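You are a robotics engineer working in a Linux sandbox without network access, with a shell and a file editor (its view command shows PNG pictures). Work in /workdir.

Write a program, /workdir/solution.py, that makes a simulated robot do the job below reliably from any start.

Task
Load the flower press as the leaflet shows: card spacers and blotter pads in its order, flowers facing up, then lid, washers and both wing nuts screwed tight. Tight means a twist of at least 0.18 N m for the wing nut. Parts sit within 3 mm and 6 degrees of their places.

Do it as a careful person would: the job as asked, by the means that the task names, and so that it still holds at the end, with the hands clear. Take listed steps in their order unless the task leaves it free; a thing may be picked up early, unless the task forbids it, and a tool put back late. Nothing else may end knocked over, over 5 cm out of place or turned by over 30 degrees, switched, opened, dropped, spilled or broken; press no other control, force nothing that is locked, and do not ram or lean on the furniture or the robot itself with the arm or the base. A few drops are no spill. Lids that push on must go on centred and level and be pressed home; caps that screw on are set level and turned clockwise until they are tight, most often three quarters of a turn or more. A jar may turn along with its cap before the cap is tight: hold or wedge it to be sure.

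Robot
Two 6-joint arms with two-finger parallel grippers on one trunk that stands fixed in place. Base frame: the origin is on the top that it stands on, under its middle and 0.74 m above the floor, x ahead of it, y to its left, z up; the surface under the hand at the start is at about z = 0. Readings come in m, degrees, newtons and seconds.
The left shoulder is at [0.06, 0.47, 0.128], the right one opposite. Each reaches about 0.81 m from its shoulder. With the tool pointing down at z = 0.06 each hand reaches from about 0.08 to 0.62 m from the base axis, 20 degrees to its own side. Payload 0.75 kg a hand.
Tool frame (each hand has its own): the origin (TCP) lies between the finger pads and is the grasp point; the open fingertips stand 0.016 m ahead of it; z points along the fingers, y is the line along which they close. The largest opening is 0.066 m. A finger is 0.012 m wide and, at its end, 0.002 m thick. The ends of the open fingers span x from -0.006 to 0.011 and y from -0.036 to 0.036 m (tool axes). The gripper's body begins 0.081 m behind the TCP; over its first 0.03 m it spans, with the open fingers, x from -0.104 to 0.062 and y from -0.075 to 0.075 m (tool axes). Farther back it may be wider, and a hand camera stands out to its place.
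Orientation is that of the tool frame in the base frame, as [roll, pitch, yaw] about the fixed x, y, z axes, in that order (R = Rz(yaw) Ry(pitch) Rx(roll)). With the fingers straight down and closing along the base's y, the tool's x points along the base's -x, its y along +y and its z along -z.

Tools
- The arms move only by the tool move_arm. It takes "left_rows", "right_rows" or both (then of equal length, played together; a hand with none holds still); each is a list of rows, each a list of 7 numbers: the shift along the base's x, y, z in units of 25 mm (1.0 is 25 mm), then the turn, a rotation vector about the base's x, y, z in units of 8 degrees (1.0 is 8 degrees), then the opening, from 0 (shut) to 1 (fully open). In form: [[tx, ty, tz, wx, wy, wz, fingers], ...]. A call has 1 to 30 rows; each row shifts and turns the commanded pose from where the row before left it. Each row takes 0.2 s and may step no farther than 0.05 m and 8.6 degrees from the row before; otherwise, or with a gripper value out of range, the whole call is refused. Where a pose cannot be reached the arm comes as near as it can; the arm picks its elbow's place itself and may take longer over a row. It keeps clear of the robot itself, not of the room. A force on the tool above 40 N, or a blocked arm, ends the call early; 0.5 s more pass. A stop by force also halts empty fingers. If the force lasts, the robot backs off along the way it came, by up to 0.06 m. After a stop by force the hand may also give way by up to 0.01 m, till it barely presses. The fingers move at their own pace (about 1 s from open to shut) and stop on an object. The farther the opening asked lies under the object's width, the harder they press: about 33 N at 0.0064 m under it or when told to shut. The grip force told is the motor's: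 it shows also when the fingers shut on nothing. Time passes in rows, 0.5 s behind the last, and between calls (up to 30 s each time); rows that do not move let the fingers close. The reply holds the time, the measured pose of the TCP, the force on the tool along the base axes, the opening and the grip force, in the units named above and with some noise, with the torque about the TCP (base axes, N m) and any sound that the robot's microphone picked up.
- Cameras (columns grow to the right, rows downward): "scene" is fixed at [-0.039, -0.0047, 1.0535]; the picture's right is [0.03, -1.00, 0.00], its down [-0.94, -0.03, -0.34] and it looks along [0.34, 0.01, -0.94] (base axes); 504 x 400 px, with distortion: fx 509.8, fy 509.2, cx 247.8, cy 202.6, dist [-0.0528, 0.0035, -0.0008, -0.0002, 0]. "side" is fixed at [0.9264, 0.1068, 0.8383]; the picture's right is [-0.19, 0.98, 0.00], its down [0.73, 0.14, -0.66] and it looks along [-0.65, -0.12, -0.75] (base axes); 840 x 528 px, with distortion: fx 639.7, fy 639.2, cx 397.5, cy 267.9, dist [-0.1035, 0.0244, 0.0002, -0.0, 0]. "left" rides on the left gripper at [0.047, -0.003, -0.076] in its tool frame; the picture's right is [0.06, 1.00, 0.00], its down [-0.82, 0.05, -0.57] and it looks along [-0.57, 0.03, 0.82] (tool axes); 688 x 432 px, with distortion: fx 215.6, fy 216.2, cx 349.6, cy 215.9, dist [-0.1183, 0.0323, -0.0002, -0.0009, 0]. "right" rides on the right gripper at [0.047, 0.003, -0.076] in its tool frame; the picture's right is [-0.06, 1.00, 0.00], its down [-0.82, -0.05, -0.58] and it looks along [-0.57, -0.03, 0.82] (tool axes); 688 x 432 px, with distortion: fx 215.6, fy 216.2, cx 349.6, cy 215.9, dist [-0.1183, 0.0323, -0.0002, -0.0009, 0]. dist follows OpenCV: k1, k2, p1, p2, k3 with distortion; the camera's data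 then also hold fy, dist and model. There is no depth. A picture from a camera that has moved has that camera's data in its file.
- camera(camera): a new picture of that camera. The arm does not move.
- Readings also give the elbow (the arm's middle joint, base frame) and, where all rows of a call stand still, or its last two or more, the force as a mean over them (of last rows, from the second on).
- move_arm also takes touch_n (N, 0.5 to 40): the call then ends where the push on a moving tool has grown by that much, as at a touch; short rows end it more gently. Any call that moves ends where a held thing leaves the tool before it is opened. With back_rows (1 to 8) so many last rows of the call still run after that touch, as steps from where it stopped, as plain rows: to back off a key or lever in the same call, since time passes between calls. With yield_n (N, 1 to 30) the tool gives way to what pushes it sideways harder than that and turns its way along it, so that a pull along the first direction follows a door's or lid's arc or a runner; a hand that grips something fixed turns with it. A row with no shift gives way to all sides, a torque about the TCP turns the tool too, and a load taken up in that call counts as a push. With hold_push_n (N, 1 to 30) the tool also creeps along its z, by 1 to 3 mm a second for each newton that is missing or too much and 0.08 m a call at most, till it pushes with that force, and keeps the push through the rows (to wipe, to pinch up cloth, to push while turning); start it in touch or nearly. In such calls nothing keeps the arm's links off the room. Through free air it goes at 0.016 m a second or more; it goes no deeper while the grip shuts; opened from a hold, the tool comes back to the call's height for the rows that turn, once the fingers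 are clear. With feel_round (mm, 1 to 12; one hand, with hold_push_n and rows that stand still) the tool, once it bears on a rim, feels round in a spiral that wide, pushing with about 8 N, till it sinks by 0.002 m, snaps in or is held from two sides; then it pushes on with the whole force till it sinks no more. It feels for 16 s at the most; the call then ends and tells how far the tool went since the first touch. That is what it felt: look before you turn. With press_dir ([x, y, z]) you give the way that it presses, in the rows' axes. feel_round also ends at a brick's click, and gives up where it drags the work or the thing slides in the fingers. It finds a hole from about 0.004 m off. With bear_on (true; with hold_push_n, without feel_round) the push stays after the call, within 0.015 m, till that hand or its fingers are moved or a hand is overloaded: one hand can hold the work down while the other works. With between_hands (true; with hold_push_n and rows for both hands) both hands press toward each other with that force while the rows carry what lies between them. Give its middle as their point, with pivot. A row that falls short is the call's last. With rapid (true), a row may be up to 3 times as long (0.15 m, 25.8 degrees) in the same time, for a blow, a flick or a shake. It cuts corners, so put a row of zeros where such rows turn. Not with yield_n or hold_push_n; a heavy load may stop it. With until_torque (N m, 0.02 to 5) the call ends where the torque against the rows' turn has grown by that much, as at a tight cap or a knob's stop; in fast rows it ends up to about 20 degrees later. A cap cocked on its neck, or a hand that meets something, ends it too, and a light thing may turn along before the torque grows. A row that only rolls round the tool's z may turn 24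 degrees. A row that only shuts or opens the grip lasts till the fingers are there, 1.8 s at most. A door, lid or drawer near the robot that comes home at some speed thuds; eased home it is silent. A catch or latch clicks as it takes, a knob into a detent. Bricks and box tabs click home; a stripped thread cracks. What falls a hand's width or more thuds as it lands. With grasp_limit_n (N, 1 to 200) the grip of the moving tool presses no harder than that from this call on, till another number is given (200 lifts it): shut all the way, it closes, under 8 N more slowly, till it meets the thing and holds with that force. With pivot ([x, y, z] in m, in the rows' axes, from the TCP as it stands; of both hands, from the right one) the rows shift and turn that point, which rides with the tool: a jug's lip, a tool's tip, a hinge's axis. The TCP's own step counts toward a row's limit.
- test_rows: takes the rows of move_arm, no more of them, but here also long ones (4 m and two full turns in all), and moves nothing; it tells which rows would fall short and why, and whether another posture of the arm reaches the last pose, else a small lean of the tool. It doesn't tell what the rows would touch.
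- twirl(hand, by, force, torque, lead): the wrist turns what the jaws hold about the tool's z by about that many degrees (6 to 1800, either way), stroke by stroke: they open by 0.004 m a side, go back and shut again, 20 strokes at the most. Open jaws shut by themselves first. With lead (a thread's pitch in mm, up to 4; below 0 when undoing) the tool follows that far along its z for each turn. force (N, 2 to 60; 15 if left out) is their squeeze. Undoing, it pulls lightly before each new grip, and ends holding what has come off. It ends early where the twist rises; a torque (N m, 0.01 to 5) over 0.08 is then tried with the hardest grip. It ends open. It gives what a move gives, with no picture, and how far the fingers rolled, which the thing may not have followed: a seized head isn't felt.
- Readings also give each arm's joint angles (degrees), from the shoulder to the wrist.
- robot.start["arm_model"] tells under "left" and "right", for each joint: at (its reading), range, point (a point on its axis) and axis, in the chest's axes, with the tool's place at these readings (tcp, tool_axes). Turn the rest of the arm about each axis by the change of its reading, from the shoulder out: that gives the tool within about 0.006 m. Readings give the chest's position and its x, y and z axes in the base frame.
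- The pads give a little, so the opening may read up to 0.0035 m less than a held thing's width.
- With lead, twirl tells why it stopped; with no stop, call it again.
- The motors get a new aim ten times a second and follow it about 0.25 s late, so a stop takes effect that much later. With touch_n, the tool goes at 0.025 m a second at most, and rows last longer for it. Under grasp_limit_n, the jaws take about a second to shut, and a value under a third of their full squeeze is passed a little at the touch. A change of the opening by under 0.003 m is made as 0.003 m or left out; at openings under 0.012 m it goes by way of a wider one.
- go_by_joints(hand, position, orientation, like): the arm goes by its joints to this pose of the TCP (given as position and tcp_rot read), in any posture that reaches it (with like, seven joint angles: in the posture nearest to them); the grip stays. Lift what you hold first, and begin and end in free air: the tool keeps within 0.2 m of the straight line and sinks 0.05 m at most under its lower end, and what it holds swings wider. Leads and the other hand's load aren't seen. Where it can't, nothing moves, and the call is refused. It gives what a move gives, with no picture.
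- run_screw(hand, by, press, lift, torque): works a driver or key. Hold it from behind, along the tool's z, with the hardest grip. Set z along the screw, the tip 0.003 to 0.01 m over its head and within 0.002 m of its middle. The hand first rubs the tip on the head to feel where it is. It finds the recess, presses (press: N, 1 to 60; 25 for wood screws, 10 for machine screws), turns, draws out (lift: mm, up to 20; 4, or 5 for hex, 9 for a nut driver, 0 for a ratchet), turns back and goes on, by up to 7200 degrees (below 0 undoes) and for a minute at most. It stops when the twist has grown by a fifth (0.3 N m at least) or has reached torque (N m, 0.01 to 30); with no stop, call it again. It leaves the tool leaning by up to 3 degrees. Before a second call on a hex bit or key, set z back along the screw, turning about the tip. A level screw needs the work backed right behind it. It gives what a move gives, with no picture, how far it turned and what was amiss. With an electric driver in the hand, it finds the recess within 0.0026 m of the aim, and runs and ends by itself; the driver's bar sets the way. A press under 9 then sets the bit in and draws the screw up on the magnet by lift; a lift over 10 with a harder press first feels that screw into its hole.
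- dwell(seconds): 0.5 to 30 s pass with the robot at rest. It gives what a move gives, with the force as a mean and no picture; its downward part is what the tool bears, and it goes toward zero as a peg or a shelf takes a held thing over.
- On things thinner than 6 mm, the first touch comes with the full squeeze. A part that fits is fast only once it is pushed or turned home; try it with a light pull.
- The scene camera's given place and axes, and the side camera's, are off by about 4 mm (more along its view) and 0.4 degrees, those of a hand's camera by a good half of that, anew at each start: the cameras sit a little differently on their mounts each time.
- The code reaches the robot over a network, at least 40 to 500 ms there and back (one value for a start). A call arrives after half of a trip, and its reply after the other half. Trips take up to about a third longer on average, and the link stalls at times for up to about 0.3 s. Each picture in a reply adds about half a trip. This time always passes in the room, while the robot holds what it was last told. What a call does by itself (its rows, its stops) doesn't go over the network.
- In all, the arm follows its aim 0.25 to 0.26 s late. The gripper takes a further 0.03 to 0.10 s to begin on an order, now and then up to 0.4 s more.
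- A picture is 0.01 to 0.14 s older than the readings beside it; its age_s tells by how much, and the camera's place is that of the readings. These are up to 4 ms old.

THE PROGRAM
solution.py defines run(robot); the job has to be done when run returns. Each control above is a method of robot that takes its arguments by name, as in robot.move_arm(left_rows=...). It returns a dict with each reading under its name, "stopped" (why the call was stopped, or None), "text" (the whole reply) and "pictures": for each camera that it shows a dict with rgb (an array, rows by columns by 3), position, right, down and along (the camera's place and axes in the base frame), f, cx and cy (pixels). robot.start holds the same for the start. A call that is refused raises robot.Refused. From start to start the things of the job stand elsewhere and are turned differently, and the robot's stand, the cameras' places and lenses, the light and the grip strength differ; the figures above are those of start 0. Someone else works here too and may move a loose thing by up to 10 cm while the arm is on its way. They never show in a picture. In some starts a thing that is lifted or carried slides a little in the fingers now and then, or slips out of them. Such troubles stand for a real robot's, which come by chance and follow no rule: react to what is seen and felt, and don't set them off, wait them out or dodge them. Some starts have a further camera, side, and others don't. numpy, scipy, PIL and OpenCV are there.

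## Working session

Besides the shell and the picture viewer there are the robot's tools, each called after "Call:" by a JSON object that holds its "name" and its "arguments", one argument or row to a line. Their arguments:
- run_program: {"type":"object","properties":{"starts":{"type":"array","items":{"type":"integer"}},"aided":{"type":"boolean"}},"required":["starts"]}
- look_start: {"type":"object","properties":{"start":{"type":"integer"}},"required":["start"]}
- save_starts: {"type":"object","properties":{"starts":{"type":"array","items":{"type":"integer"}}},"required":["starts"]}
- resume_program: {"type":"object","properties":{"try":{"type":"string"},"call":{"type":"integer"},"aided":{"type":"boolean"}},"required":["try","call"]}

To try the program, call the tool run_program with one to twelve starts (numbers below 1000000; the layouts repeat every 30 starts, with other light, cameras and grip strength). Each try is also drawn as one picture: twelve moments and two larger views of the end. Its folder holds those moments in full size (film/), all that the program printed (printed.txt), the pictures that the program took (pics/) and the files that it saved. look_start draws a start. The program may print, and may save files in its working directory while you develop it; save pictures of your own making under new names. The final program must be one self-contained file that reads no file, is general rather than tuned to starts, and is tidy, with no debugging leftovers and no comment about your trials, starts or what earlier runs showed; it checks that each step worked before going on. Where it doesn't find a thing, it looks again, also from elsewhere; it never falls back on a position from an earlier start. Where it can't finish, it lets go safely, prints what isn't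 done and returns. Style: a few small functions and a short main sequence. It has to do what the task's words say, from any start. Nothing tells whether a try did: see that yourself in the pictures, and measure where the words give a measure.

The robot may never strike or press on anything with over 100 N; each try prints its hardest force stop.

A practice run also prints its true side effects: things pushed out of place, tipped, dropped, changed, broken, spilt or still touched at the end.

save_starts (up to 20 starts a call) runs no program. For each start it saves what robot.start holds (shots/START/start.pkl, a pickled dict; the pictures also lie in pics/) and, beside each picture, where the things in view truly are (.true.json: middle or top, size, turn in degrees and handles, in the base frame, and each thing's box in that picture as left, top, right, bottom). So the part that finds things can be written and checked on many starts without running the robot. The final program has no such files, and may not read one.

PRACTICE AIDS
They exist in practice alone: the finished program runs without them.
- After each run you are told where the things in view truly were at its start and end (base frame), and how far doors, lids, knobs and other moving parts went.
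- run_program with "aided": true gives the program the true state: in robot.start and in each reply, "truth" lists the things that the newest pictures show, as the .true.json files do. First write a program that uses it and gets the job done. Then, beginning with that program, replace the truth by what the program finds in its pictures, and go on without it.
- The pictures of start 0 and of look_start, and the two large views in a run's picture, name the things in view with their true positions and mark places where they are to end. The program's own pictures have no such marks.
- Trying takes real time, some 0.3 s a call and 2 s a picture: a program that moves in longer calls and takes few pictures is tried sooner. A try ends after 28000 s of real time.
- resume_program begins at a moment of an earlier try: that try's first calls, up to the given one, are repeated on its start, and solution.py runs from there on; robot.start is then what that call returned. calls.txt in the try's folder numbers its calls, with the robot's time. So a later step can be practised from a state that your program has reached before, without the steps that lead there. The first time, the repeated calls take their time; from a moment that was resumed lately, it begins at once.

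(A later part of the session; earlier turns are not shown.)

```bash
cd /workdir; cat src/c_see.py src/d_world.py
```

```text
# ---------------------------------------------------------------- pictures

def camera_pose(picture):
    axes = np.array([picture["right"], picture["down"], picture["along"]]).T
    return pose(picture["position"], Rotation.from_matrix(axes).as_matrix())


def disc(radius):
    return cv2.getStructuringElement(cv2.MORPH_ELLIPSE, (2 * radius + 1,) * 2)


def log_colour(rgb):
    c = np.log(np.asarray(rgb, np.float32) + 2)
    return np.stack([c[..., 0] - c[..., 1], c[..., 2] - c[..., 1], c[..., 1]], -1)


def linear_colour(hue, brightness):
    return np.exp(np.array([hue[0], 0, hue[1]]) + brightness)


def unlike(colour, name, weight):
    """How far each colour is from the one of this name; weight is that of the brightness."""
    plain, pale, brightness = PALETTE[name]
    hue, paling = colour[..., :2] - plain, np.subtract(pale, plain)
    hue = hue - np.clip(hue @ paling / (paling @ paling), 0, 1)[..., None] * paling
    return np.sqrt((hue ** 2).sum(-1) + (weight * (colour[..., 2] - brightness)) ** 2)


class View:
    """A picture with its lens and the camera's pose."""

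    def __init__(self, picture, arm):
        self.image = picture["rgb"].astype(np.float32)
        self.size = np.array(self.image.shape[1::-1])
        self.focal = np.array([picture["f"], picture.get("fy", picture["f"])])
        self.middle = np.array([picture["cx"], picture["cy"]])
        self.distortion = np.array(picture.get("dist", np.zeros(5)), float)
        self.arm, self.q, self.pose = arm, arm.q, arm.camera()
        smooth = cv2.GaussianBlur(self.image, (0, 0), 0.8)
        self.colour, self.exposure = log_colour(smooth), smooth / np.maximum(smooth.max((0, 1)), 220)
        self.board = self.commonest_grey() if arm.grey is None else self.board_colour(arm.grey)
        self.colour -= self.board
        self.fingers = self.finger_mask()
        self.hidden = cv2.dilate(self.fingers, disc(4))
        self.seen, self.in_hand = {}, None

    def commonest_grey(self):
        """The board's colour to this camera: that of most of the work area, as far as the fingers leave it free."""
        x, y = np.meshgrid(np.arange(0.24, 0.47, 0.005), np.arange(-0.35, 0.35, 0.005))
        pixels = self.pixels(np.dstack([x, y, 0 * x]))
        c = self.sample(self.colour, pixels)[np.all((pixels > 0) & (pixels < self.size * [1, 0.39] - 1), -1)]
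        c = c[np.abs(c[:, 1] - c[:, 0]) < 0.55]
        alike = np.all(np.abs(c[:, None] - c) < [0.03, 0.03, 0.2], -1)
        return np.median(c[alike[alike.sum(1).argmax()]], axis=0)

    def board_colour(self, grey):
        """The board's colour in this picture, in which the hand may shade it."""
        c = self.colour[::3, ::3].reshape(-1, 3)
        c = c[np.all(np.abs(c - grey) < [0.04, 0.04, 0.4], -1)]
        return np.r_[grey[:2], np.median(c[:, 2])] if len(c) > 1000 else grey

    def finger_mask(self):
        """The black regions that reach into the picture from its lower part."""
        bright = cv2.GaussianBlur(self.image.max(2), (0, 0), 1.2)
        limit = 0.52 * np.exp(self.board[2])
        dark = cv2.morphologyEx((bright < limit).astype(np.uint8), cv2.MORPH_OPEN, disc(2))
        dark[:int(0.33 * self.size[1])] = 0
        labels = cv2.connectedComponents(dark)[1]
        return (np.isin(labels, labels[-1]) & (labels > 0)).astype(np.uint8)

    def lens(self, points):
        """Pixels of points given in the camera's frame."""
        u = np.clip(points[..., :2] / np.maximum(points[..., 2:], 1e-3), -5, 5)
        x, y = u[..., :1], u[..., 1:]
        r2 = x * x + y * y
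        k1, k2, p1, p2, k3 = self.distortion
        skew = np.concatenate([2 * p1 * x * y + p2 * (r2 + 2 * x * x), p1 * (r2 + 2 * y * y) + 2 * p2 * x * y], -1)
        return (u * (1 + r2 * (k1 + r2 * (k2 + r2 * k3))) + skew) * self.focal + self.middle

    def pixels(self, points):
        return self.lens(carry(inverse(self.pose), points))

    def rays(self, pixels):
        K = np.array([[self.focal[0], 0, self.middle[0]], [0, self.focal[1], self.middle[1]], [0, 0, 1]])
        u = cv2.undistortPointsIter(np.array(pixels, float).reshape(-1, 1, 2), K, self.distortion,
                                    None, None, (3, 40, 1e-8)).reshape(-1, 2)
        return unit(np.c_[u, np.ones(len(u))]) @ self.pose[:3, :3].T

    @staticmethod
    def sample(layer, pixels, outside=0):
        pixels = pixels.astype(np.float32)
        return cv2.remap(layer, pixels[..., 0], pixels[..., 1], cv2.INTER_LINEAR, borderValue=outside)

    def hide(self, points):
        """Mark what lies behind these points' hull as hidden."""
        mask = np.zeros_like(self.hidden)
        outline = cv2.convexHull(np.clip(self.pixels(points), -3000, 3000).astype(np.int32))
        self.hidden = self.hidden | cv2.dilate(cv2.fillConvexPoly(mask, outline, 1), disc(5))

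    def from_above(self, height, step=0.0015):
        """The plane at this height as a map: its points, their colours, and which are in sight."""
        x, y = np.meshgrid(np.arange(0.02, 0.64, step), np.arange(-0.58, 0.58, step), indexing="ij")
        points = np.stack([x, y, np.full_like(x, height)], -1)
        pixels = self.pixels(points)
        steep = unit(self.pose[:3, 3] - points)[..., 2] > 0.5
        return points, self.sample(self.colour, pixels), steep & (self.sample(self.hidden, pixels, 1) == 0)


def classify(colour):
    """The name in PALETTE nearest to each colour."""
    return np.array(list(PALETTE))[np.argmin([unlike(colour, name, 0.3) for name in PALETTE], axis=0)]


class Part:
    """A flat part. Its frame lies in the middle of its top face, with y along its length."""

    def __init__(self, kind, where, height=None, anchor=None):
        self.kind, self.pose, self.height, self.anchor = kind, where, height, anchor
        self.thickness, self.width = thickness(kind), 2 * WASHER_RADIUS if kind == "washer" else PLATE_SIZE[0]
        self.colour = {"lid": "wood", "base": "wood", "washer": "white"}.get(kind, kind)
        if kind == "washer":
            edges = [self.circle(0, WASHER_RADIUS, 1, 36), self.circle(0, WASHER_BORE, -1, 12)]
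        else:
            edges = [self.rectangle(*PLATE_SIZE)]
        if kind not in ("washer", "base"):
            edges += [self.circle(y, HOLE_RADIUS, -1, 12) for y in (-HOLE_AT, HOLE_AT)]
        self.points, self.normals = (np.concatenate(e) for e in zip(*edges))

    @staticmethod
    def rectangle(width, length):
        points, normals, spacing = [], [], 0.008
        for sign in (-1, 1):
            for y in np.arange(spacing / 2, length, spacing) - length / 2:
                points.append([sign * width / 2, y, 0])
                normals.append(sign * X)
            for x in np.linspace(-0.42, 0.42, 9) * width:
                points.append([x, sign * length / 2, 0])
                normals.append(sign * Y)
        return np.array(points), np.array(normals)

    @staticmethod
    def circle(y, radius, outward, count):
        angles = np.arange(count) * 2 * np.pi / count
        ring = np.c_[np.cos(angles), np.sin(angles), np.zeros(count)]
        return radius * ring + y * Y, outward * ring


class Sighting:
    """A part's pose in the camera's frame, fitted to the edges near a first guess."""

    FLOOR = np.diag(np.r_[[1e-4] * 3, [1e-3] * 3] ** 2)

    def __init__(self, view, part, guess, spread, reaches=(8, 5, 3, 2)):
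        self.part, self.relative, self.matched, self.in_sight = part, guess, 0.0, 0.0
        change, prior = np.zeros(7), np.r_[spread, 0.25] ** -2.0
        for reach in reaches:
            found = self.seek(view, reach)
            if found is None:
                return
            for _ in range(4):
                errors, slopes = self.errors(view, *found[:3])
                errors = errors + change[6]
                weights = found[3] / (1 + (errors / (0.2 * reach)) ** 2) / 0.35 ** 2
                H = slopes.T @ (slopes * weights[:, None]) + np.diag(prior)
                change -= np.linalg.solve(H, slopes.T @ (weights * errors) + change * prior)
                self.relative = guess @ twist(change[:6])
        told = 3 if part.kind == "washer" else 6
        H = np.linalg.inv(np.linalg.inv(H)[:told, :told]) - np.diag(prior[:told])
        H = np.pad(H, (0, 6 - told))
        self.information = np.linalg.solve(np.eye(6) + H @ self.FLOOR, H)
        self.matched = self.judge(view, errors, found[3])

    def seek(self, view, reach):
        """The edge points in sight, the pixels where they are found, the normals there, and weights."""
        part, relative = self.part, self.relative
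        points, normals = carry(relative, part.points), part.normals @ relative[:3, :3].T
        pixels = view.lens(points)
        along = unit(view.lens(points + 1e-4 * np.cross(relative[:3, 2], normals)) - pixels)
        across = np.c_[along[:, 1], -along[:, 0]]
        across *= np.sign(((view.lens(points + 1e-4 * normals) - pixels) * across).sum(1))[:, None]
        steps = np.arange(-reach - 1.5, reach + 1.51, 0.5)
        lines = pixels[:, None] + steps[:, None] * across[:, None]
        steep = -unit(points) @ relative[:3, 2] > 0.4
        clear = (view.sample(view.hidden, lines, 1).max(1) == 0) & (points[:, 2] > 0.03) & steep
        self.clear, self.in_sight = clear, clear.mean()
        if clear.sum() < 10:
            return None
        profile = view.sample(view.image, lines[clear]) / linear_colour(view.board[:2], view.board[2])
        foreign = np.linalg.norm(profile - linear_colour(*PALETTE[part.colour][::2]), axis=2)
        fall = np.linalg.norm(profile[:, 1:-3] - profile[:, 3:-1], axis=2)
        steps = steps[2:-2]
        score = fall * (foreign[:, 4:] > foreign[:, :-4]) * (1 - 0.3 * (steps / reach) ** 2)
        best = np.clip(score.argmax(1), 1, len(steps) - 2)
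        a, b, c = (fall[np.arange(len(best)), best + i] for i in (-1, 0, 1))
        offset = steps[best] + 0.5 * np.clip(0.5 * (a - c) / np.minimum(a - 2 * b + c, -1e-6), -1, 1)
        wall = ((view.lens(points - part.thickness * relative[:3, 2]) - pixels) * across).sum(1)[clear]
        self.sharp = wall < 0.3
        weights = (score.max(1) > 0.06) * np.where(self.sharp, 1, 0.03)
        return part.points[clear], pixels[clear] + offset[:, None] * across[clear], across[clear], weights

    def errors(self, view, points, pixels, across):
        """The edges' distances (pixels) from the model, with their slopes for a twist and for blur."""
        points = carry(self.relative, points)
        here = view.lens(points)
        slopes = np.stack([((view.lens(points + 1e-5 * e) - here) * across).sum(1) / 1e-5 for e in np.eye(3)], 1)
        slopes = np.c_[slopes, np.cross(points, slopes)] @ adjoint(self.relative)
        return ((here - pixels) * across).sum(1), np.c_[slopes, np.ones(len(points))]

    def judge(self, view, errors, weights):
        """The least of the shares that match: of the colour, the edges along it and those across it."""
        part = self.part
        inner = carry(self.relative, part.points - 0.003 * part.normals)[self.clear]
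        colours = view.sample(view.colour, view.lens(inner)[None])[0]
        shares = [np.mean(unlike(colours, part.colour, 0.17) < 0.15), 3 * self.in_sight]
        matches = (np.abs(errors) < 0.8) & (weights > 0)
        for axis in (0, 1):
            these = self.sharp & (np.abs(part.normals[self.clear, axis]) > 0.7)
            shares.append(matches[these].sum() / max(these.sum(), 6))
        return min(shares)


class StudSighting(Sighting):
    """The studs' middle lines, as they stand out from what is behind them."""

    def seek(self, view, reach):
        found, steps = [], np.arange(-0.008, 0.00801, 0.00025)
        for side in self.part.bare:
            axis = np.array([[0, side * HOLE_AT, z] for z in np.arange(-0.001, -self.part.thickness, -0.001)])
            points = carry(self.relative, axis)
            sideways = np.cross(self.relative[:3, 2], unit(points[0]))
            broadside, sideways = np.linalg.norm(sideways), unit(sideways)
            lines = view.lens(points[:, None] + steps[:, None] * sideways)
            strip = view.sample(view.colour, lines) * [1, 1, 0.35]
            sides = strip[:, :7].mean(1), strip[:, -7:].mean(1)
            clear = view.sample(view.hidden, lines, 1).max(1) == 0
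            clear &= (np.linalg.norm(sides[0] - sides[1], axis=1) < 0.07) & (points[:, 2] > 0.03)
            clear &= (axis[:, 2] + self.part.thickness) * broadside > 0.0035
            if clear.sum() < 4 or np.linalg.norm(points[0]) > 0.22:
                continue
            apart = np.linalg.norm(strip - (sides[0] + sides[1])[:, None] / 2, axis=2)[clear]
            cover = np.clip(apart / (0.8 * np.median(apart[:, np.abs(steps) < 0.003], axis=1)[:, None] + 0.02), 0, 1)
            profile = cover.mean(0)
            boxes = np.convolve(profile - 0.5, np.ones(25), "same") * (np.abs(steps) < 0.003)
            inside = np.abs(steps - steps[boxes.argmax()]) < 0.0026
            near = np.abs(steps - steps[boxes.argmax()]) < 0.0045
            if profile[inside].mean() > 0.75 and profile[~near].mean() < 0.3:
                mass = np.clip((profile - 0.25) / 0.4, 0, 1) * near
                middle = np.flatnonzero(clear)[clear.sum() // 2]
                pixel = view.lens(points[middle] + steps @ mass / mass.sum() * sideways)
                along = unit(view.lens(points[middle] + 1e-4 * self.relative[:3, 2]) - view.lens(points[middle]))
                found.append((axis[middle], pixel, [along[1], -along[0]], 1.0))
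        return [np.array(column) for column in zip(*found)] or None

    def judge(self, view, errors, weights):
        return 1.0


def wooden_kind(view, T):
    """The lid bears a print, the base none; None if too little of the plate is in sight."""
    x, y = np.meshgrid(np.arange(-0.018, 0.018, 0.0015), np.arange(-0.06, 0.06, 0.0015))
    pixels = view.pixels(carry(T, np.dstack([x, y, 0 * x])))
    visible = view.sample(view.hidden, pixels, 1) == 0
    printed = (view.sample(view.colour, pixels)[..., 0] < -0.1) & visible
    return "lid" if printed.mean() > 0.04 else "base" if visible.mean() > 0.65 else None


def plate_guesses(view, corners):
    """Poses in the camera's frame of a plate that shows these corners, given as points on their rays."""
    rays = carry(inverse(view.pose), corners)
    outline = np.array([[1, 1, 0], [-1, 1, 0], [-1, -1, 0], [1, -1, 0]]) * np.r_[PLATE_SIZE, 0] / 2
    if np.cross(corners[1] - corners[0], corners[2] - corners[1])[2] < 0:
        rays = rays[::-1]
    if np.linalg.norm(corners[1] - corners[0]) > np.linalg.norm(corners[2] - corners[1]):
        rays = np.roll(rays, 1, 0)
    _, turns, shifts, _ = cv2.solvePnPGeneric(outline, rays[:, :2] / rays[:, 2:], np.eye(3), None,
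                                              flags=cv2.SOLVEPNP_IPPE)
    return [twist(np.r_[shift.ravel(), rotation.ravel()]) for rotation, shift in zip(turns, shifts)]


def find_parts(view):
    """For each patch of a part's colour, guesses at what lies there: (kind, pose of the top face)."""
    step, patches = 0.0015, []
    points, colour, visible = view.from_above(BASE_TOP, step)
    names = classify(colour)
    names[~visible | (colour[..., 2] < -0.6)] = "board"
    for name in ("card", "pink", "blue", "yellow", "green", "wood", "white"):
        mask = names == name if name != "white" else np.isin(names, ("white", "table")) & (colour[..., 2] > 0.25)
        mask = cv2.morphologyEx(mask.astype(np.uint8), cv2.MORPH_OPEN, disc(1))
        if name != "white":
            cv2.drawContours(mask, cv2.findContours(mask, cv2.RETR_EXTERNAL, cv2.CHAIN_APPROX_SIMPLE)[0], -1, 1, -1)
        mask = cv2.morphologyEx(cv2.morphologyEx(mask, cv2.MORPH_CLOSE, disc(3)), cv2.MORPH_OPEN, disc(4))
        for contour in cv2.findContours(mask, cv2.RETR_EXTERNAL, cv2.CHAIN_APPROX_NONE)[0]:
            box = cv2.boxPoints(cv2.minAreaRect(contour))[:, ::-1] * step + points[0, 0, :2]
            short, long = sorted([box[1] - box[0], box[2] - box[1]], key=np.linalg.norm)
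            width, length = np.linalg.norm(short), np.linalg.norm(long)
            inside = cv2.drawContours(np.zeros_like(mask), [contour], -1, 1, -1)
            middle = np.r_[box.mean(0), BASE_TOP]
            if name == "white":
                around = (cv2.dilate(inside, disc(9)) > cv2.dilate(inside, disc(4))) & visible
                backed = (colour[around][:, 2] < 0.25) | (names[around] == "wood")
                if 0.016 < width and length < 0.046 and backed.sum() > 0.4 * around.sum():
                    patches.append([("washer", pose(raised(view, middle, top))) for top in (BASE_TOP, STUD_TOP - 0.01)])
            elif 0.022 < width < 0.11 and 0.11 < length < 0.3:
                kinds = ["lid", "base"] if name == "wood" else [name]
                guesses = [(kind, T) for kind in kinds for T in level_guesses(view, kind, middle, short, long)]
                hull = cv2.approxPolyN(cv2.convexHull(contour), 4, ensure_convex=True).reshape(-1, 2)
                if len(hull) == 4:
                    corners = np.c_[hull[:, ::-1] * step + points[0, 0, :2], np.full(4, BASE_TOP)]
                    guesses += [(kinds[0], view.pose @ T) for T in plate_guesses(view, corners)]
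                patches.append(guesses)
    return patches


def raised(view, point, height):
    """The point at this height that the camera sees in the same direction."""
    eye = view.pose[:3, 3]
    return eye + (point - eye) * (height - eye[2]) / (point[2] - eye[2])


def level_guesses(view, kind, middle, short, long):
    """Poses of a plate on the rack that shares the middle or a corner with a patch."""
    spare = [(np.linalg.norm(side) - size) / 2 for side, size in zip((short, long), PLATE_SIZE)]
    shifts = [[0.0] if abs(s) < 0.004 else [-s, s] for s in spare]
    places = [middle + np.r_[a * unit(short) + b * unit(long), 0] for a in shifts[0] for b in shifts[1]]
    return [pose(raised(view, place, stored_height(kind))) @ turn(Z, wrap(heading(long) - 90, 180)) for place in places]

# ---------------------------------------------------------------- the world

def apart(part, other):
    return np.linalg.norm(part.pose[:2, 3] - other.pose[:2, 3])


def sight_patch(view, guesses):
    """The first of the guesses that the edges bear out."""
    spread = np.r_[0.006, 0.006, 0.012, 0.07, 0.1, 0.06]
    for kind, T in guesses:
        if T[0, 0] < 0:
            T = T @ turn(Z, 180)
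        seen = Sighting(view, Part(kind, T, stored_height(kind)), inverse(view.pose) @ T, spread, (8, 5, 3, 2, 2))
        if seen.matched > 0.82:
            seen.part.pose = view.pose @ seen.relative
            if kind not in ("lid", "base") or wooden_kind(view, seen.part.pose) == kind:
                return seen


class World:
    """The parts' places and the arms' calibration, adjusted together to all sightings."""

    JITTER = np.r_[[2e-4] * 3, [6e-4] * 3]
    PLAY = np.array([7e-4, 7e-4, 0.008])

    def __init__(self, robot):
        self.robot = robot
        self.arms = [Arm(robot, "left"), Arm(robot, "right")]
        self.marks = []     # each part in each place where it has been seen
        self.present = []   # those that are still there and not covered
        self.stack = []     # what has been put on the studs
        self.nuts = []      # the places of loose wing nuts
        self.fastened = []  # the sides whose stud bears a nut
        self.tightened = []  # those whose nut is tight
        self.aim, self.mishaps = None, []  # the arm and place of the latest pick, and of those that went wrong
        self.studs, self.shots, self.busy = None, [], self.arms[0]
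        self.middle = np.array([0.31, 0.0, 0.0])
        self.adjust(1)
        for arm in self.arms:
            arm.grey = View(robot.start["pictures"][arm.name], arm).board

    def arm(self, side):
        return self.arms[side < 0]

    def stud(self, side):
        return carry(self.studs.pose, [0, side * HOLE_AT, 0])

    def of_kind(self, kind):
        return [part for part in self.present if part.kind == kind]

    def loose(self, kind):
        return [part for part in self.of_kind(kind) if part not in self.stack]

    def top(self):
        """The height of the uppermost plate on the studs."""
        return max(part.height for part in self.stack if part.kind != "washer")

    def failures(self, place, arm=None):
        """How often a pick from this place has gone wrong, so that the next one can be another."""
        return sum(arm in (None, by) and np.linalg.norm(where[:2] - place[:2]) < 0.015 for by, where in self.mishaps)

    def add(self, part):
        self.marks.append(part)
        self.present.append(part)
        self.covariance = block_diag(self.covariance, np.diag(np.r_[[0.0015] * 3, [0.01] * 3] ** 2))
        return part

    def forget(self, part):
        self.present = [other for other in self.present if other is not part]

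    def renew_studs(self, covered):
        """The base has play in its holders, so the studs are measured anew after each touch."""
        anchor = self.studs or self.stack[0]
        self.forget(self.studs)
        self.studs = self.add(Part("studs", at_height(anchor.pose, STUD_TOP), STUD_TOP, anchor))
        self.studs.thickness = STUD_TOP - covered
        self.studs.bare = [side for side in (-1, 1) if side not in self.fastened]
        for i, part in enumerate(self.stack):
            if part in self.present and part.kind != "base":
                self.forget(part)
                anchor = None if part.kind == "washer" else self.studs
                self.stack[i] = self.add(Part(part.kind, part.pose, part.height, anchor))

    def columns(self, thing):
        """Where an arm's or a part's values lie among all unknowns."""
        size = len(Arm.SIGMA)
        if thing in self.arms:
            return size * self.arms.index(thing) + np.arange(size)
        return 2 * size + 6 * self.marks.index(thing) + np.arange(6)

    def slopes(self, arm, camera, moves, part):
        """How the part's pose in the camera changes with the unknowns, and with a jitter of the camera."""
        A = np.zeros((6, 2 * len(Arm.SIGMA) + 6 * len(self.marks)))
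        back = -adjoint(inverse(part.pose))
        A[:, self.columns(arm)], A[:, self.columns(part)] = back @ moves, np.eye(6)
        return A, back @ adjoint(camera)

    def priors(self):
        """Normal equations for what is known beforehand: small errors, level parts, their heights."""
        sigma = np.r_[np.tile(Arm.SIGMA, 2), np.tile([0.05] * 3 + [0.3] * 3, len(self.marks))]
        H, g = np.diag(sigma ** -2.0), np.zeros(len(sigma))
        for arm in self.arms:
            g[self.columns(arm)] = arm.calibration / Arm.SIGMA ** 2
        for part in self.marks:
            if part.height is not None:
                up, at = part.pose[2, :3], self.columns(part)
                A = np.zeros((3, 6))
                A[0, :3], A[1:, 3:] = up, np.cross(np.eye(3), up)[:2]
                scale = np.array([3e-4, 4e-3, 4e-3])
                errors = np.r_[min(part.pose[2, 3] - np.atleast_1d(part.height), key=abs), up[:2]] / scale
                A, weight = A / scale[:, None], 1 / (1 + errors @ errors / 30)
                H[np.ix_(at, at)] += weight * A.T @ A
                g[at] += weight * A.T @ errors
            if part.anchor:
                at = np.r_[self.columns(part), self.columns(part.anchor)]
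                A = np.hstack([np.eye(6), -np.eye(6)])[[0, 1, 5]] / self.PLAY[:, None]
                H[np.ix_(at, at)] += A.T @ A
                g[at] += A.T @ (untwist(inverse(part.anchor.pose) @ part.pose)[[0, 1, 5]] / self.PLAY)
        return H, g

    def adjust(self, rounds=2):
        """Least squares over all pictures so far."""
        for _ in range(rounds):
            H, g = self.priors()
            for arm, q, sightings in self.shots:
                camera, moves = arm.camera(q), arm.camera_slopes(q)
                own, cross, pull = np.diag(self.JITTER ** -2.0), np.zeros((6, len(g))), np.zeros(6)
                for seen in sightings:
                    A, B = self.slopes(arm, camera, moves, seen.part)
                    error = untwist(inverse(camera @ seen.relative) @ seen.part.pose)
                    W = seen.information / (1 + seen.misfit / 30)
                    at = np.flatnonzero(A.any(0))
                    H[np.ix_(at, at)] += A[:, at].T @ W @ A[:, at]
                    g += A.T @ (W @ error)
                    own, cross, pull = own + B.T @ W @ B, cross + B.T @ W @ A, pull + B.T @ W @ error
                    seen.last = A, B, error
                H -= cross.T @ np.linalg.solve(own, cross)
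                g -= cross.T @ np.linalg.solve(own, pull)
                for seen in sightings:
                    seen.last += (own, cross, pull)
            self.covariance = np.linalg.inv(H)
            step = -self.covariance @ g
            for arm in self.arms:
                arm.calibration = arm.calibration + step[self.columns(arm)]
            for part in self.marks:
                part.pose = part.pose @ twist(step[self.columns(part)])
            for seen in (seen for shot in self.shots for seen in shot[2]):
                A, B, error, own, cross, pull = seen.last
                error = error + A @ step - B @ np.linalg.solve(own, pull + cross @ step)
                seen.misfit, seen.last = error @ seen.information @ error, None

    def doubt(self, view, part):
        """The covariance of the part's pose in this view."""
        A, B = self.slopes(view.arm, view.pose, view.arm.camera_slopes(view.q), part)
        return A @ self.covariance @ A.T + (B * self.JITTER ** 2) @ B.T

    def surprise(self, view, seen, part):
        """How ill a sighting fits the part's known place, as a chi-square."""
        error, H = untwist(inverse(view.pose @ seen.relative) @ part.pose), seen.information
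        return error @ np.linalg.solve(np.eye(6) + H @ self.doubt(view, part), H @ error)

    def take_in(self, view, sightings):
        """Add sightings to the newest shot and adjust everything."""
        for seen in sightings:
            seen.misfit = 0.0
            view.seen[seen.part] = seen
        if sightings:
            self.shots[-1][2].extend(sightings)
            self.adjust()
            view.pose = view.arm.camera(view.q)

    def track(self, view):
        """Sight the known parts where they are expected."""
        sightings = []
        for part in self.present:
            if part not in view.seen:
                doubt = np.sqrt(np.diag(self.doubt(view, part)))
                spread = doubt + np.r_[[0.001] * 3, [0.005] * 3]
                reaches = (8, 5, 3, 2) if doubt[:2].max() > 0.001 else (4, 2, 2)
                guess = inverse(view.pose) @ part.pose
                if part.kind == "studs":
                    seen = StudSighting(view, part, guess, spread, (8,))
                else:
                    seen = Sighting(view, part, guess, spread, reaches)
                if seen.matched > 0.7 and self.surprise(view, seen, part) < 60:
                    sightings.append(seen)
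        self.take_in(view, sightings)

    def discover(self, view):
        """Sight the parts wherever they lie; one of a kind goes first, for it cannot be mistaken."""
        candidates = [sight_patch(view, guesses) for guesses in find_parts(view)]
        for seen in sorted(filter(None, candidates), key=lambda s: STOCK[s.part.kind]):
            new = seen.part
            new.pose = view.pose @ seen.relative
            twins = [part for part in [*view.seen, *self.stack] if part.kind == new.kind and apart(part, new) < 0.015]
            if self.stack:
                new.height = np.array([0, BOARD_TOP, RACK_TOP, RACK_TOP + 0.004, self.top()]) + new.thickness
                twins = [part for part in twins if part in view.seen or new.pose[2, 3] < part.pose[2, 3] + 0.005]
            if twins or (new.kind == "base" and self.stack):
                continue
            near = 0.12 if STOCK[new.kind] == 1 else 0.025
            known = [part for part in self.loose(new.kind) if part not in view.seen and apart(part, new) < near]
            fitting = min(known, key=lambda part: self.surprise(view, seen, part), default=None)
            if fitting and self.surprise(view, seen, fitting) < 150:
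                seen.part = fitting
            else:
                self.make_room(view, new)
                self.add(new)
            self.take_in(view, [seen])

    def make_room(self, view, new):
        """Forget the part that the new one must be, if it was moved."""
        known = [part for part in self.loose(new.kind) if part not in view.seen]
        nearest = min(known, key=lambda part: apart(part, new), default=None)
        if nearest and (STOCK[new.kind] == 1 or apart(nearest, new) < 0.03):
            self.forget(nearest)

    def look(self, arm, search=False):
        """Take a picture with this arm's camera and learn from it."""
        arm.rest()
        view = View(self.robot.camera(camera=arm.name)["pictures"][arm.name], arm)
        self.shots.append((arm, arm.q, []))
        if arm.held:
            view.in_hand = arm.held.measure(view)
        if search:
            self.discover(view)
        self.track(view)
        return view
```

```bash
cd /workdir; cat src/e_plates.py; cat dev/drops2.py
```

```text
# ---------------------------------------------------------------- getting about and finding things

def travel(arm, goal, **options):
    """Go to goal by way of a height that clears the studs."""
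    T, way = arm.tool(), []
    if np.linalg.norm(T[:2, 3] - goal[:2, 3]) > 0.02 or np.linalg.norm(gap(goal, T)[3:]) > 0.3:
        way = [at_height(P, TRAVEL) for P in (T, goal) if P[2, 3] < TRAVEL - 0.005]
    arm.go(*way, goal, **options)


def park(arm):
    """Lift the hand and take it over its own side of the board."""
    travel(arm, downward([0.27, 0.36 * arm.side, 0.20], 45 * arm.side, 10), speed=0.22)


def take_turn(world, arm):
    """Get the other hand out of the way."""
    world.busy, other = arm, world.arm(-arm.side)
    if other.tool()[1, 3] * other.side < 0.28:
        park(other)


def visit(world, arm, lookout):
    """Take the hand to a lookout; whether it is within reach."""
    x, y, z, yaw, tilt = lookout
    T = downward(world.middle + [x, y * arm.side, z], yaw * arm.side, tilt)
    if not arm.reaches(T):
        return False
    take_turn(world, arm)
    travel(arm, T, speed=0.22, opening=FULL_OPENING)
    return True


def survey(world, arm, lookout):
    if visit(world, arm, lookout):
        world.look(arm, search=True)
        for base in world.of_kind("base"):
            world.middle = base.pose[:3, 3] * [1, 1, 0]


def find(world, kind):
    """The loose parts of this kind; both hands look for those that are missing."""
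    arms = world.busy, world.arm(-world.busy.side)
    wanted = STOCK[kind] - sum(part.kind == kind for part in world.stack)
    for lookouts, enough in ((LOOKOUTS, wanted), (MORE_LOOKOUTS, 1)):
        for arm, lookout in product(arms, lookouts):
            if len(world.loose(kind)) < enough:
                survey(world, arm, lookout)
    if not world.loose(kind):
        raise Failed(f"no {NAMES[kind]} is to be seen")
    return world.loose(kind)


def confirm(world, arm, part):
    """Look whether the part is where it is taken to be."""
    view = world.look(arm)
    if part not in view.seen:
        world.discover(view)
    if part not in view.seen:
        world.forget(part)
        raise Failed(f"the {NAMES[part.kind]} is not where it should be")


def find_press(world):
    """Look over the whole board from several places, which also calibrates the arms."""
    for arm in world.arms:
        arm.resync()
    for arm, lookout in product(world.arms, LOOKOUTS):
        survey(world, arm, lookout)
    world.stack = find(world, "base")[:1]
    world.renew_studs(BASE_TOP)


# ---------------------------------------------------------------- taking plates and washers

class Held:
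    """A part between the fingers, with its pose in the camera's frame."""

    def __init__(self, arm, part):
        self.arm, self.part, self.origin = arm, Part(part.kind, None), arm.tool()
        self.relative, self.bottom = inverse(arm.camera()) @ part.pose, -part.thickness

    def frame(self):
        return self.arm.mount() @ self.relative

    def pose(self):
        return self.arm.camera() @ self.relative

    def measure(self, view):
        """Find the part anew, also if it has slid or swung; whether it was found."""
        spread = np.r_[[0.003] * 3, [0.08, 0.03, 0.03]]
        best = None
        for slide, swing in product((0, -0.007, 0.007), (0, -0.15, 0.15)):
            guess = self.relative @ twist([0, slide, 0, swing, 0, 0])
            seen = Sighting(view, self.part, guess, spread, (10, 6, 3, 2, 2))
            if seen.matched > (best.matched + 0.05 if best else 0.35):
                best = seen
                if best.matched > 0.9:
                    break
        if best:
            log("held", self.part.kind, "%.2f" % best.matched, untwist(inverse(self.relative) @ best.relative) * 1e3)
            self.relative = best.relative
        corners = np.r_[self.part.points, self.part.points - self.part.thickness * Z]
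        view.hide(carry(view.pose @ self.relative, corners))
        return best is not None


def check_hold(world, arm):
    """Measure the thing in the fingers; it has to be there."""
    if arm.width < EMPTY or not world.look(arm).in_hand:
        raise Failed(f"the {arm.name} hand has lost its hold")


def has_fallen(part):
    """Whether a part lies otherwise than the rack holds it."""
    return abs(part.pose[2, 3] - stored_height(part.kind)) > 0.002 or slant(part.pose) > 5


def flat_grasps(arm, part):
    """Tool poses on a plate or a washer, best first."""
    middle = carry(part.pose, [0, 0, 0.002 - part.thickness])
    if part.kind == "washer":
        depths, places, tilts = (0.005, 0.003, 0.0005), (0,), (15, 25, 35, 5)
        yaws = arm.side * np.array([90, 110, 45, 0, -45, -90])
    else:
        depths, places, tilts = (0.007, 0.003, 0.0005), (0.008, -0.01, 0.025, -0.025), (20, 26, 32, 12)
        yaws = wrap(heading(part.pose[:3, 0]), 180) + arm.side * np.array([90, -90])
    for depth, along, yaw, tilt in product(depths, places, yaws, tilts):
        T = downward(middle, yaw, tilt)
        yield shifted(T, along * unit(T[:3, 0] * [1, 1, 0])) @ inverse(pad(depth))


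def flat_plans(world, arms, part, target):
    """An arm, its grasp and its opening, such that it can take the part and bring it to target."""
    blocks = obstacles(world, world.nuts, part)
    for arm, spare in product(arms, (0.018, 0.008)):
        points = hand_points(part.width + spare)
        for T in flat_grasps(arm, part):
            end = target @ inverse(part.pose) @ T
            if part.kind == "washer":
                end = facing(end, 90 * arm.side)
            if clear(blocks, T, points) and arm.reaches(T, at_height(T, TRAVEL + 0.005), at_height(end, TRAVEL)):
                yield arm, inverse(part.pose) @ T, part.width + spare


def nudges(world, arm, part):
    """Paths on which the shut fingertips press on a plate beside the stack and draw it away."""
    x, y, _ = carry(inverse(world.studs.pose), part.pose[:3, 3])
    out = np.sign(x) * world.studs.pose[:3, 0]
    if abs(x) < 0.088 and abs(y) < 0.16:
        for lean, aside, yaw in product((0, 12, 24), (0.004, 0.012), (90, 45, 135, 0)):
            tip = carry(part.pose, aside * np.sign(part.pose[:3, 0] @ out) * X)
            T = pose(tip) @ turn(np.cross(Z, out), lean) @ downward((0, 0, 0), yaw * arm.side) @ inverse(pad(0))
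            end = shifted(T, (0.098 - abs(x)) * out + (BOARD_TOP + part.thickness - tip[2]) * Z)
            if clear(obstacles(world, world.nuts, part), T, hand_points(0.0)):
                if arm.reaches(at_height(T, TRAVEL), T, end, at_height(end, TRAVEL)):
                    yield T, end


def draw_clear(world, arms, part):
    """Slide a plate that has fallen next to the stack to where the fingers get round it."""
    for arm in arms:
        for start, end in nudges(world, arm, part):
            press = -(0.01 + 0.004 * min(world.failures(part.pose[:3, 3]), 3)) * Z
            log("nudge", arm.name, start[:3, 3] * 1e3, "lean", 180 - slant(start), "yaw", heading(start[:3, 1]) - 90, "tilt", slant(part.pose), press[2])
            take_turn(world, arm)
            travel(arm, shifted(start, 0.015 * Z), opening=0.0)
            arm.go(shifted(start, press), speed=0.02, learn=0)
            log("pressed", gap(start, arm.tool())[:3] * 1e3, arm.force)
            arm.go(shifted(end, press), speed=0.02, learn=0)
            log("drawn", gap(end, arm.tool())[:3] * 1e3, arm.force)
            arm.go(shifted(arm.tool(), 0.015 * Z), speed=0.05, learn=0)
            return


def pick(world, arms, part, target):
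    """Take a plate or a washer where it lies; the arm that holds it."""
    world.aim = None, part.pose[:3, 3]
    plans = list(islice(flat_plans(world, arms, part, target), world.failures(part.pose[:3, 3]) + 1))
    if not plans:
        world.forget(part)
        if part.kind != "washer":
            draw_clear(world, arms, part)
        raise Failed(f"there is no room to grasp the {NAMES[part.kind]}")
    arm, grasp, opening = plans[-1]
    log("grasp", part.kind, arm.name, "yaw", heading((part.pose @ grasp)[:3, 1]) - 90, "lean", 180 - slant(part.pose @ grasp), part.pose[:3, 3] * 1e3, opening)
    take_turn(world, arm)
    travel(arm, shifted(part.pose @ grasp, 0.05 * Z), opening=opening)
    if is_blank(confirm(world, arm, part), part.pose) and part.kind not in THICKNESS and has_fallen(part):
        raise Failed(f"the {NAMES[part.kind]} lies with its flowers down")
    arm.go(shifted(part.pose @ grasp, 0.014 * Z), speed=0.08)
    confirm(world, arm, part)
    arm.settle(part.pose @ grasp, within=(0.0015, 0.001, 1.0))
    arm.grip(0.0)
    log("gripped", part.kind, arm.width, arm.squeeze, gap(part.pose @ grasp, arm.tool()) * 1e3)
    world.forget(part)
    if abs(arm.width - part.width) > 0.006:
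        raise Failed(f"the fingers have missed the {NAMES[part.kind]}")
    arm.held = (HeldWasher if part.kind == "washer" else Held)(arm, part)
    arm.go(shifted(arm.tool(), 0.02 * Z), speed=0.06, learn=0)
    return arm


def let_go(arm, opening, height=TRAVEL):
    arm.held = None
    arm.grip(opening)
    arm.go(shifted(arm.tool(), 0.012 * Z), at_height(arm.tool(), height), speed=0.1, learn=0)


# ---------------------------------------------------------------- stacking plates

def thread(world, arm, place):
    """Lower the held plate over the studs to place(), the pose that its top face is to have."""
    held = arm.held

    def over_studs(rise):
        return at_height(place(), STUD_TOP + rise + held.part.thickness)

    for _ in range(4):
        travel(arm, shifted(over_studs(0.02), [-0.055, 0.02 * arm.side, 0]) @ inverse(held.frame()))
        check_hold(world, arm)
        arm.go(over_studs(0.015) @ inverse(held.frame()), speed=0.08)
        check_hold(world, arm)
        arm.go(over_studs(0.009) @ inverse(held.frame()), speed=0.05)
        arm.settle(over_studs(0.003), held.frame(), within=(0.0007, 0.0018, 0.5), tries=8)
        log("aligned", gap(over_studs(0.003), held.pose()) * 1e3)
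        arm.go(over_studs(-0.007) @ inverse(held.frame()), speed=0.025, learn=0)
        check_hold(world, arm)
        log("entered", gap(over_studs(-0.007), held.pose()) * 1e3)
        if carry(held.pose(), held.part.points)[:, 2].max() - held.part.thickness < STUD_TOP - 0.003:
            arm.go(shifted(place(), 0.007 * Z) @ inverse(held.frame()), speed=0.05, learn=0)
            return
        world.renew_studs(world.top())
    raise Failed(f"the {NAMES[held.part.kind]} does not go over the studs")


def sits_at(part, T):
    return np.linalg.norm(part.pose[:3, 3] - T[:3, 3]) < 0.003 and slant(part.pose) < 4


def stack_plate(world, kind):
    """Put a plate of this kind on the studs: one that has fallen, else one on the busy hand's side."""
    height = world.top() + thickness(kind)

    def place():
        return pose([*world.studs.pose[:2, 3], height]) @ turn(Z, heading(world.studs.pose[:3, 0]))

    def urgency(part):
        place = part.pose[:3, 3]
        return -(world.failures(place) // 3), has_fallen(part), place[1] * world.busy.side

    part = max(find(world, kind), key=urgency)
    if not sits_at(part, place()):
        arm = pick(world, sorted(world.arms, key=lambda arm: arm.distance(part.pose[:3, 3])), part, place())
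        thread(world, arm, place)
        let_go(arm, FULL_OPENING)
        world.forget(world.stack[-1])
        world.renew_studs(height)
        part = world.add(Part(kind, place(), height, world.studs))
        confirm(world, arm, part)
    log("placed", kind, gap(part.pose, place()) * 1e3)
    part.height = height
    world.stack.append(part)
class Enough(Exception): pass
CAP = 600
_thread = thread
def thread(world, arm, place):
    rng, n = NOW["rng"], len(world.stack)
    if n > NOW["first"] and NOW.get("dropped") != n:
        NOW["dropped"] = n
        off = rng.uniform(-0.06, -0.052) if rng.random() < 0.6 else rng.uniform(-0.052, -0.038)
        travel(arm, shifted(at_height(place(), 0.112), [off, rng.uniform(0.0, 0.05) * arm.side, 0]) @ inverse(arm.held.frame()))
        kind = arm.held.part.kind
        arm.grip(0.058); arm.rest(); arm.grip(0.0)
        arm.robot.camera(camera="scene")
        log("DROP", kind, off, lying())
        raise Failed("forced drop")
    return _thread(world, arm, place)
def lying():
    s = NOW["world"].studs.pose[:2, 3]
    return [(np.round((np.array(x["centre"]) - np.r_[s, 0]) * 1e3).tolist(), x["yaw"], x["tilt"]) for x in NOW["truth"] if x["name"] in ("card spacer", "blotter pad", "press lid") and -0.2 < x["centre"][0] - s[0] < -0.01 and abs(x["centre"][1] - s[1]) < 0.2]
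_back_off = back_off
def back_off(world, arm):
    _back_off(world, arm)
    log("LIES", lying())
    if NOW["t"] > CAP: raise Enough()
_sp = stack_plate
def stack_plate(world, kind):
    if NOW["t"] > CAP - 40: raise Enough()
    return _sp(world, kind)
_survey = survey
def survey(*a):
    if NOW["t"] > CAP: raise Enough()
    return _survey(*a)
_print = print
def print(*a):
    if not a[0].startswith("Setback"): _print(*a)
def main(robot):
    NOW["rng"] = rng = np.random.default_rng(int(abs(sum(robot.start["left_position"]) + robot.start["right_position"][0]) * 1e5))
    NOW["first"] = int(rng.choice([3, 4, 5, 6, 7]))
    job(robot)
```

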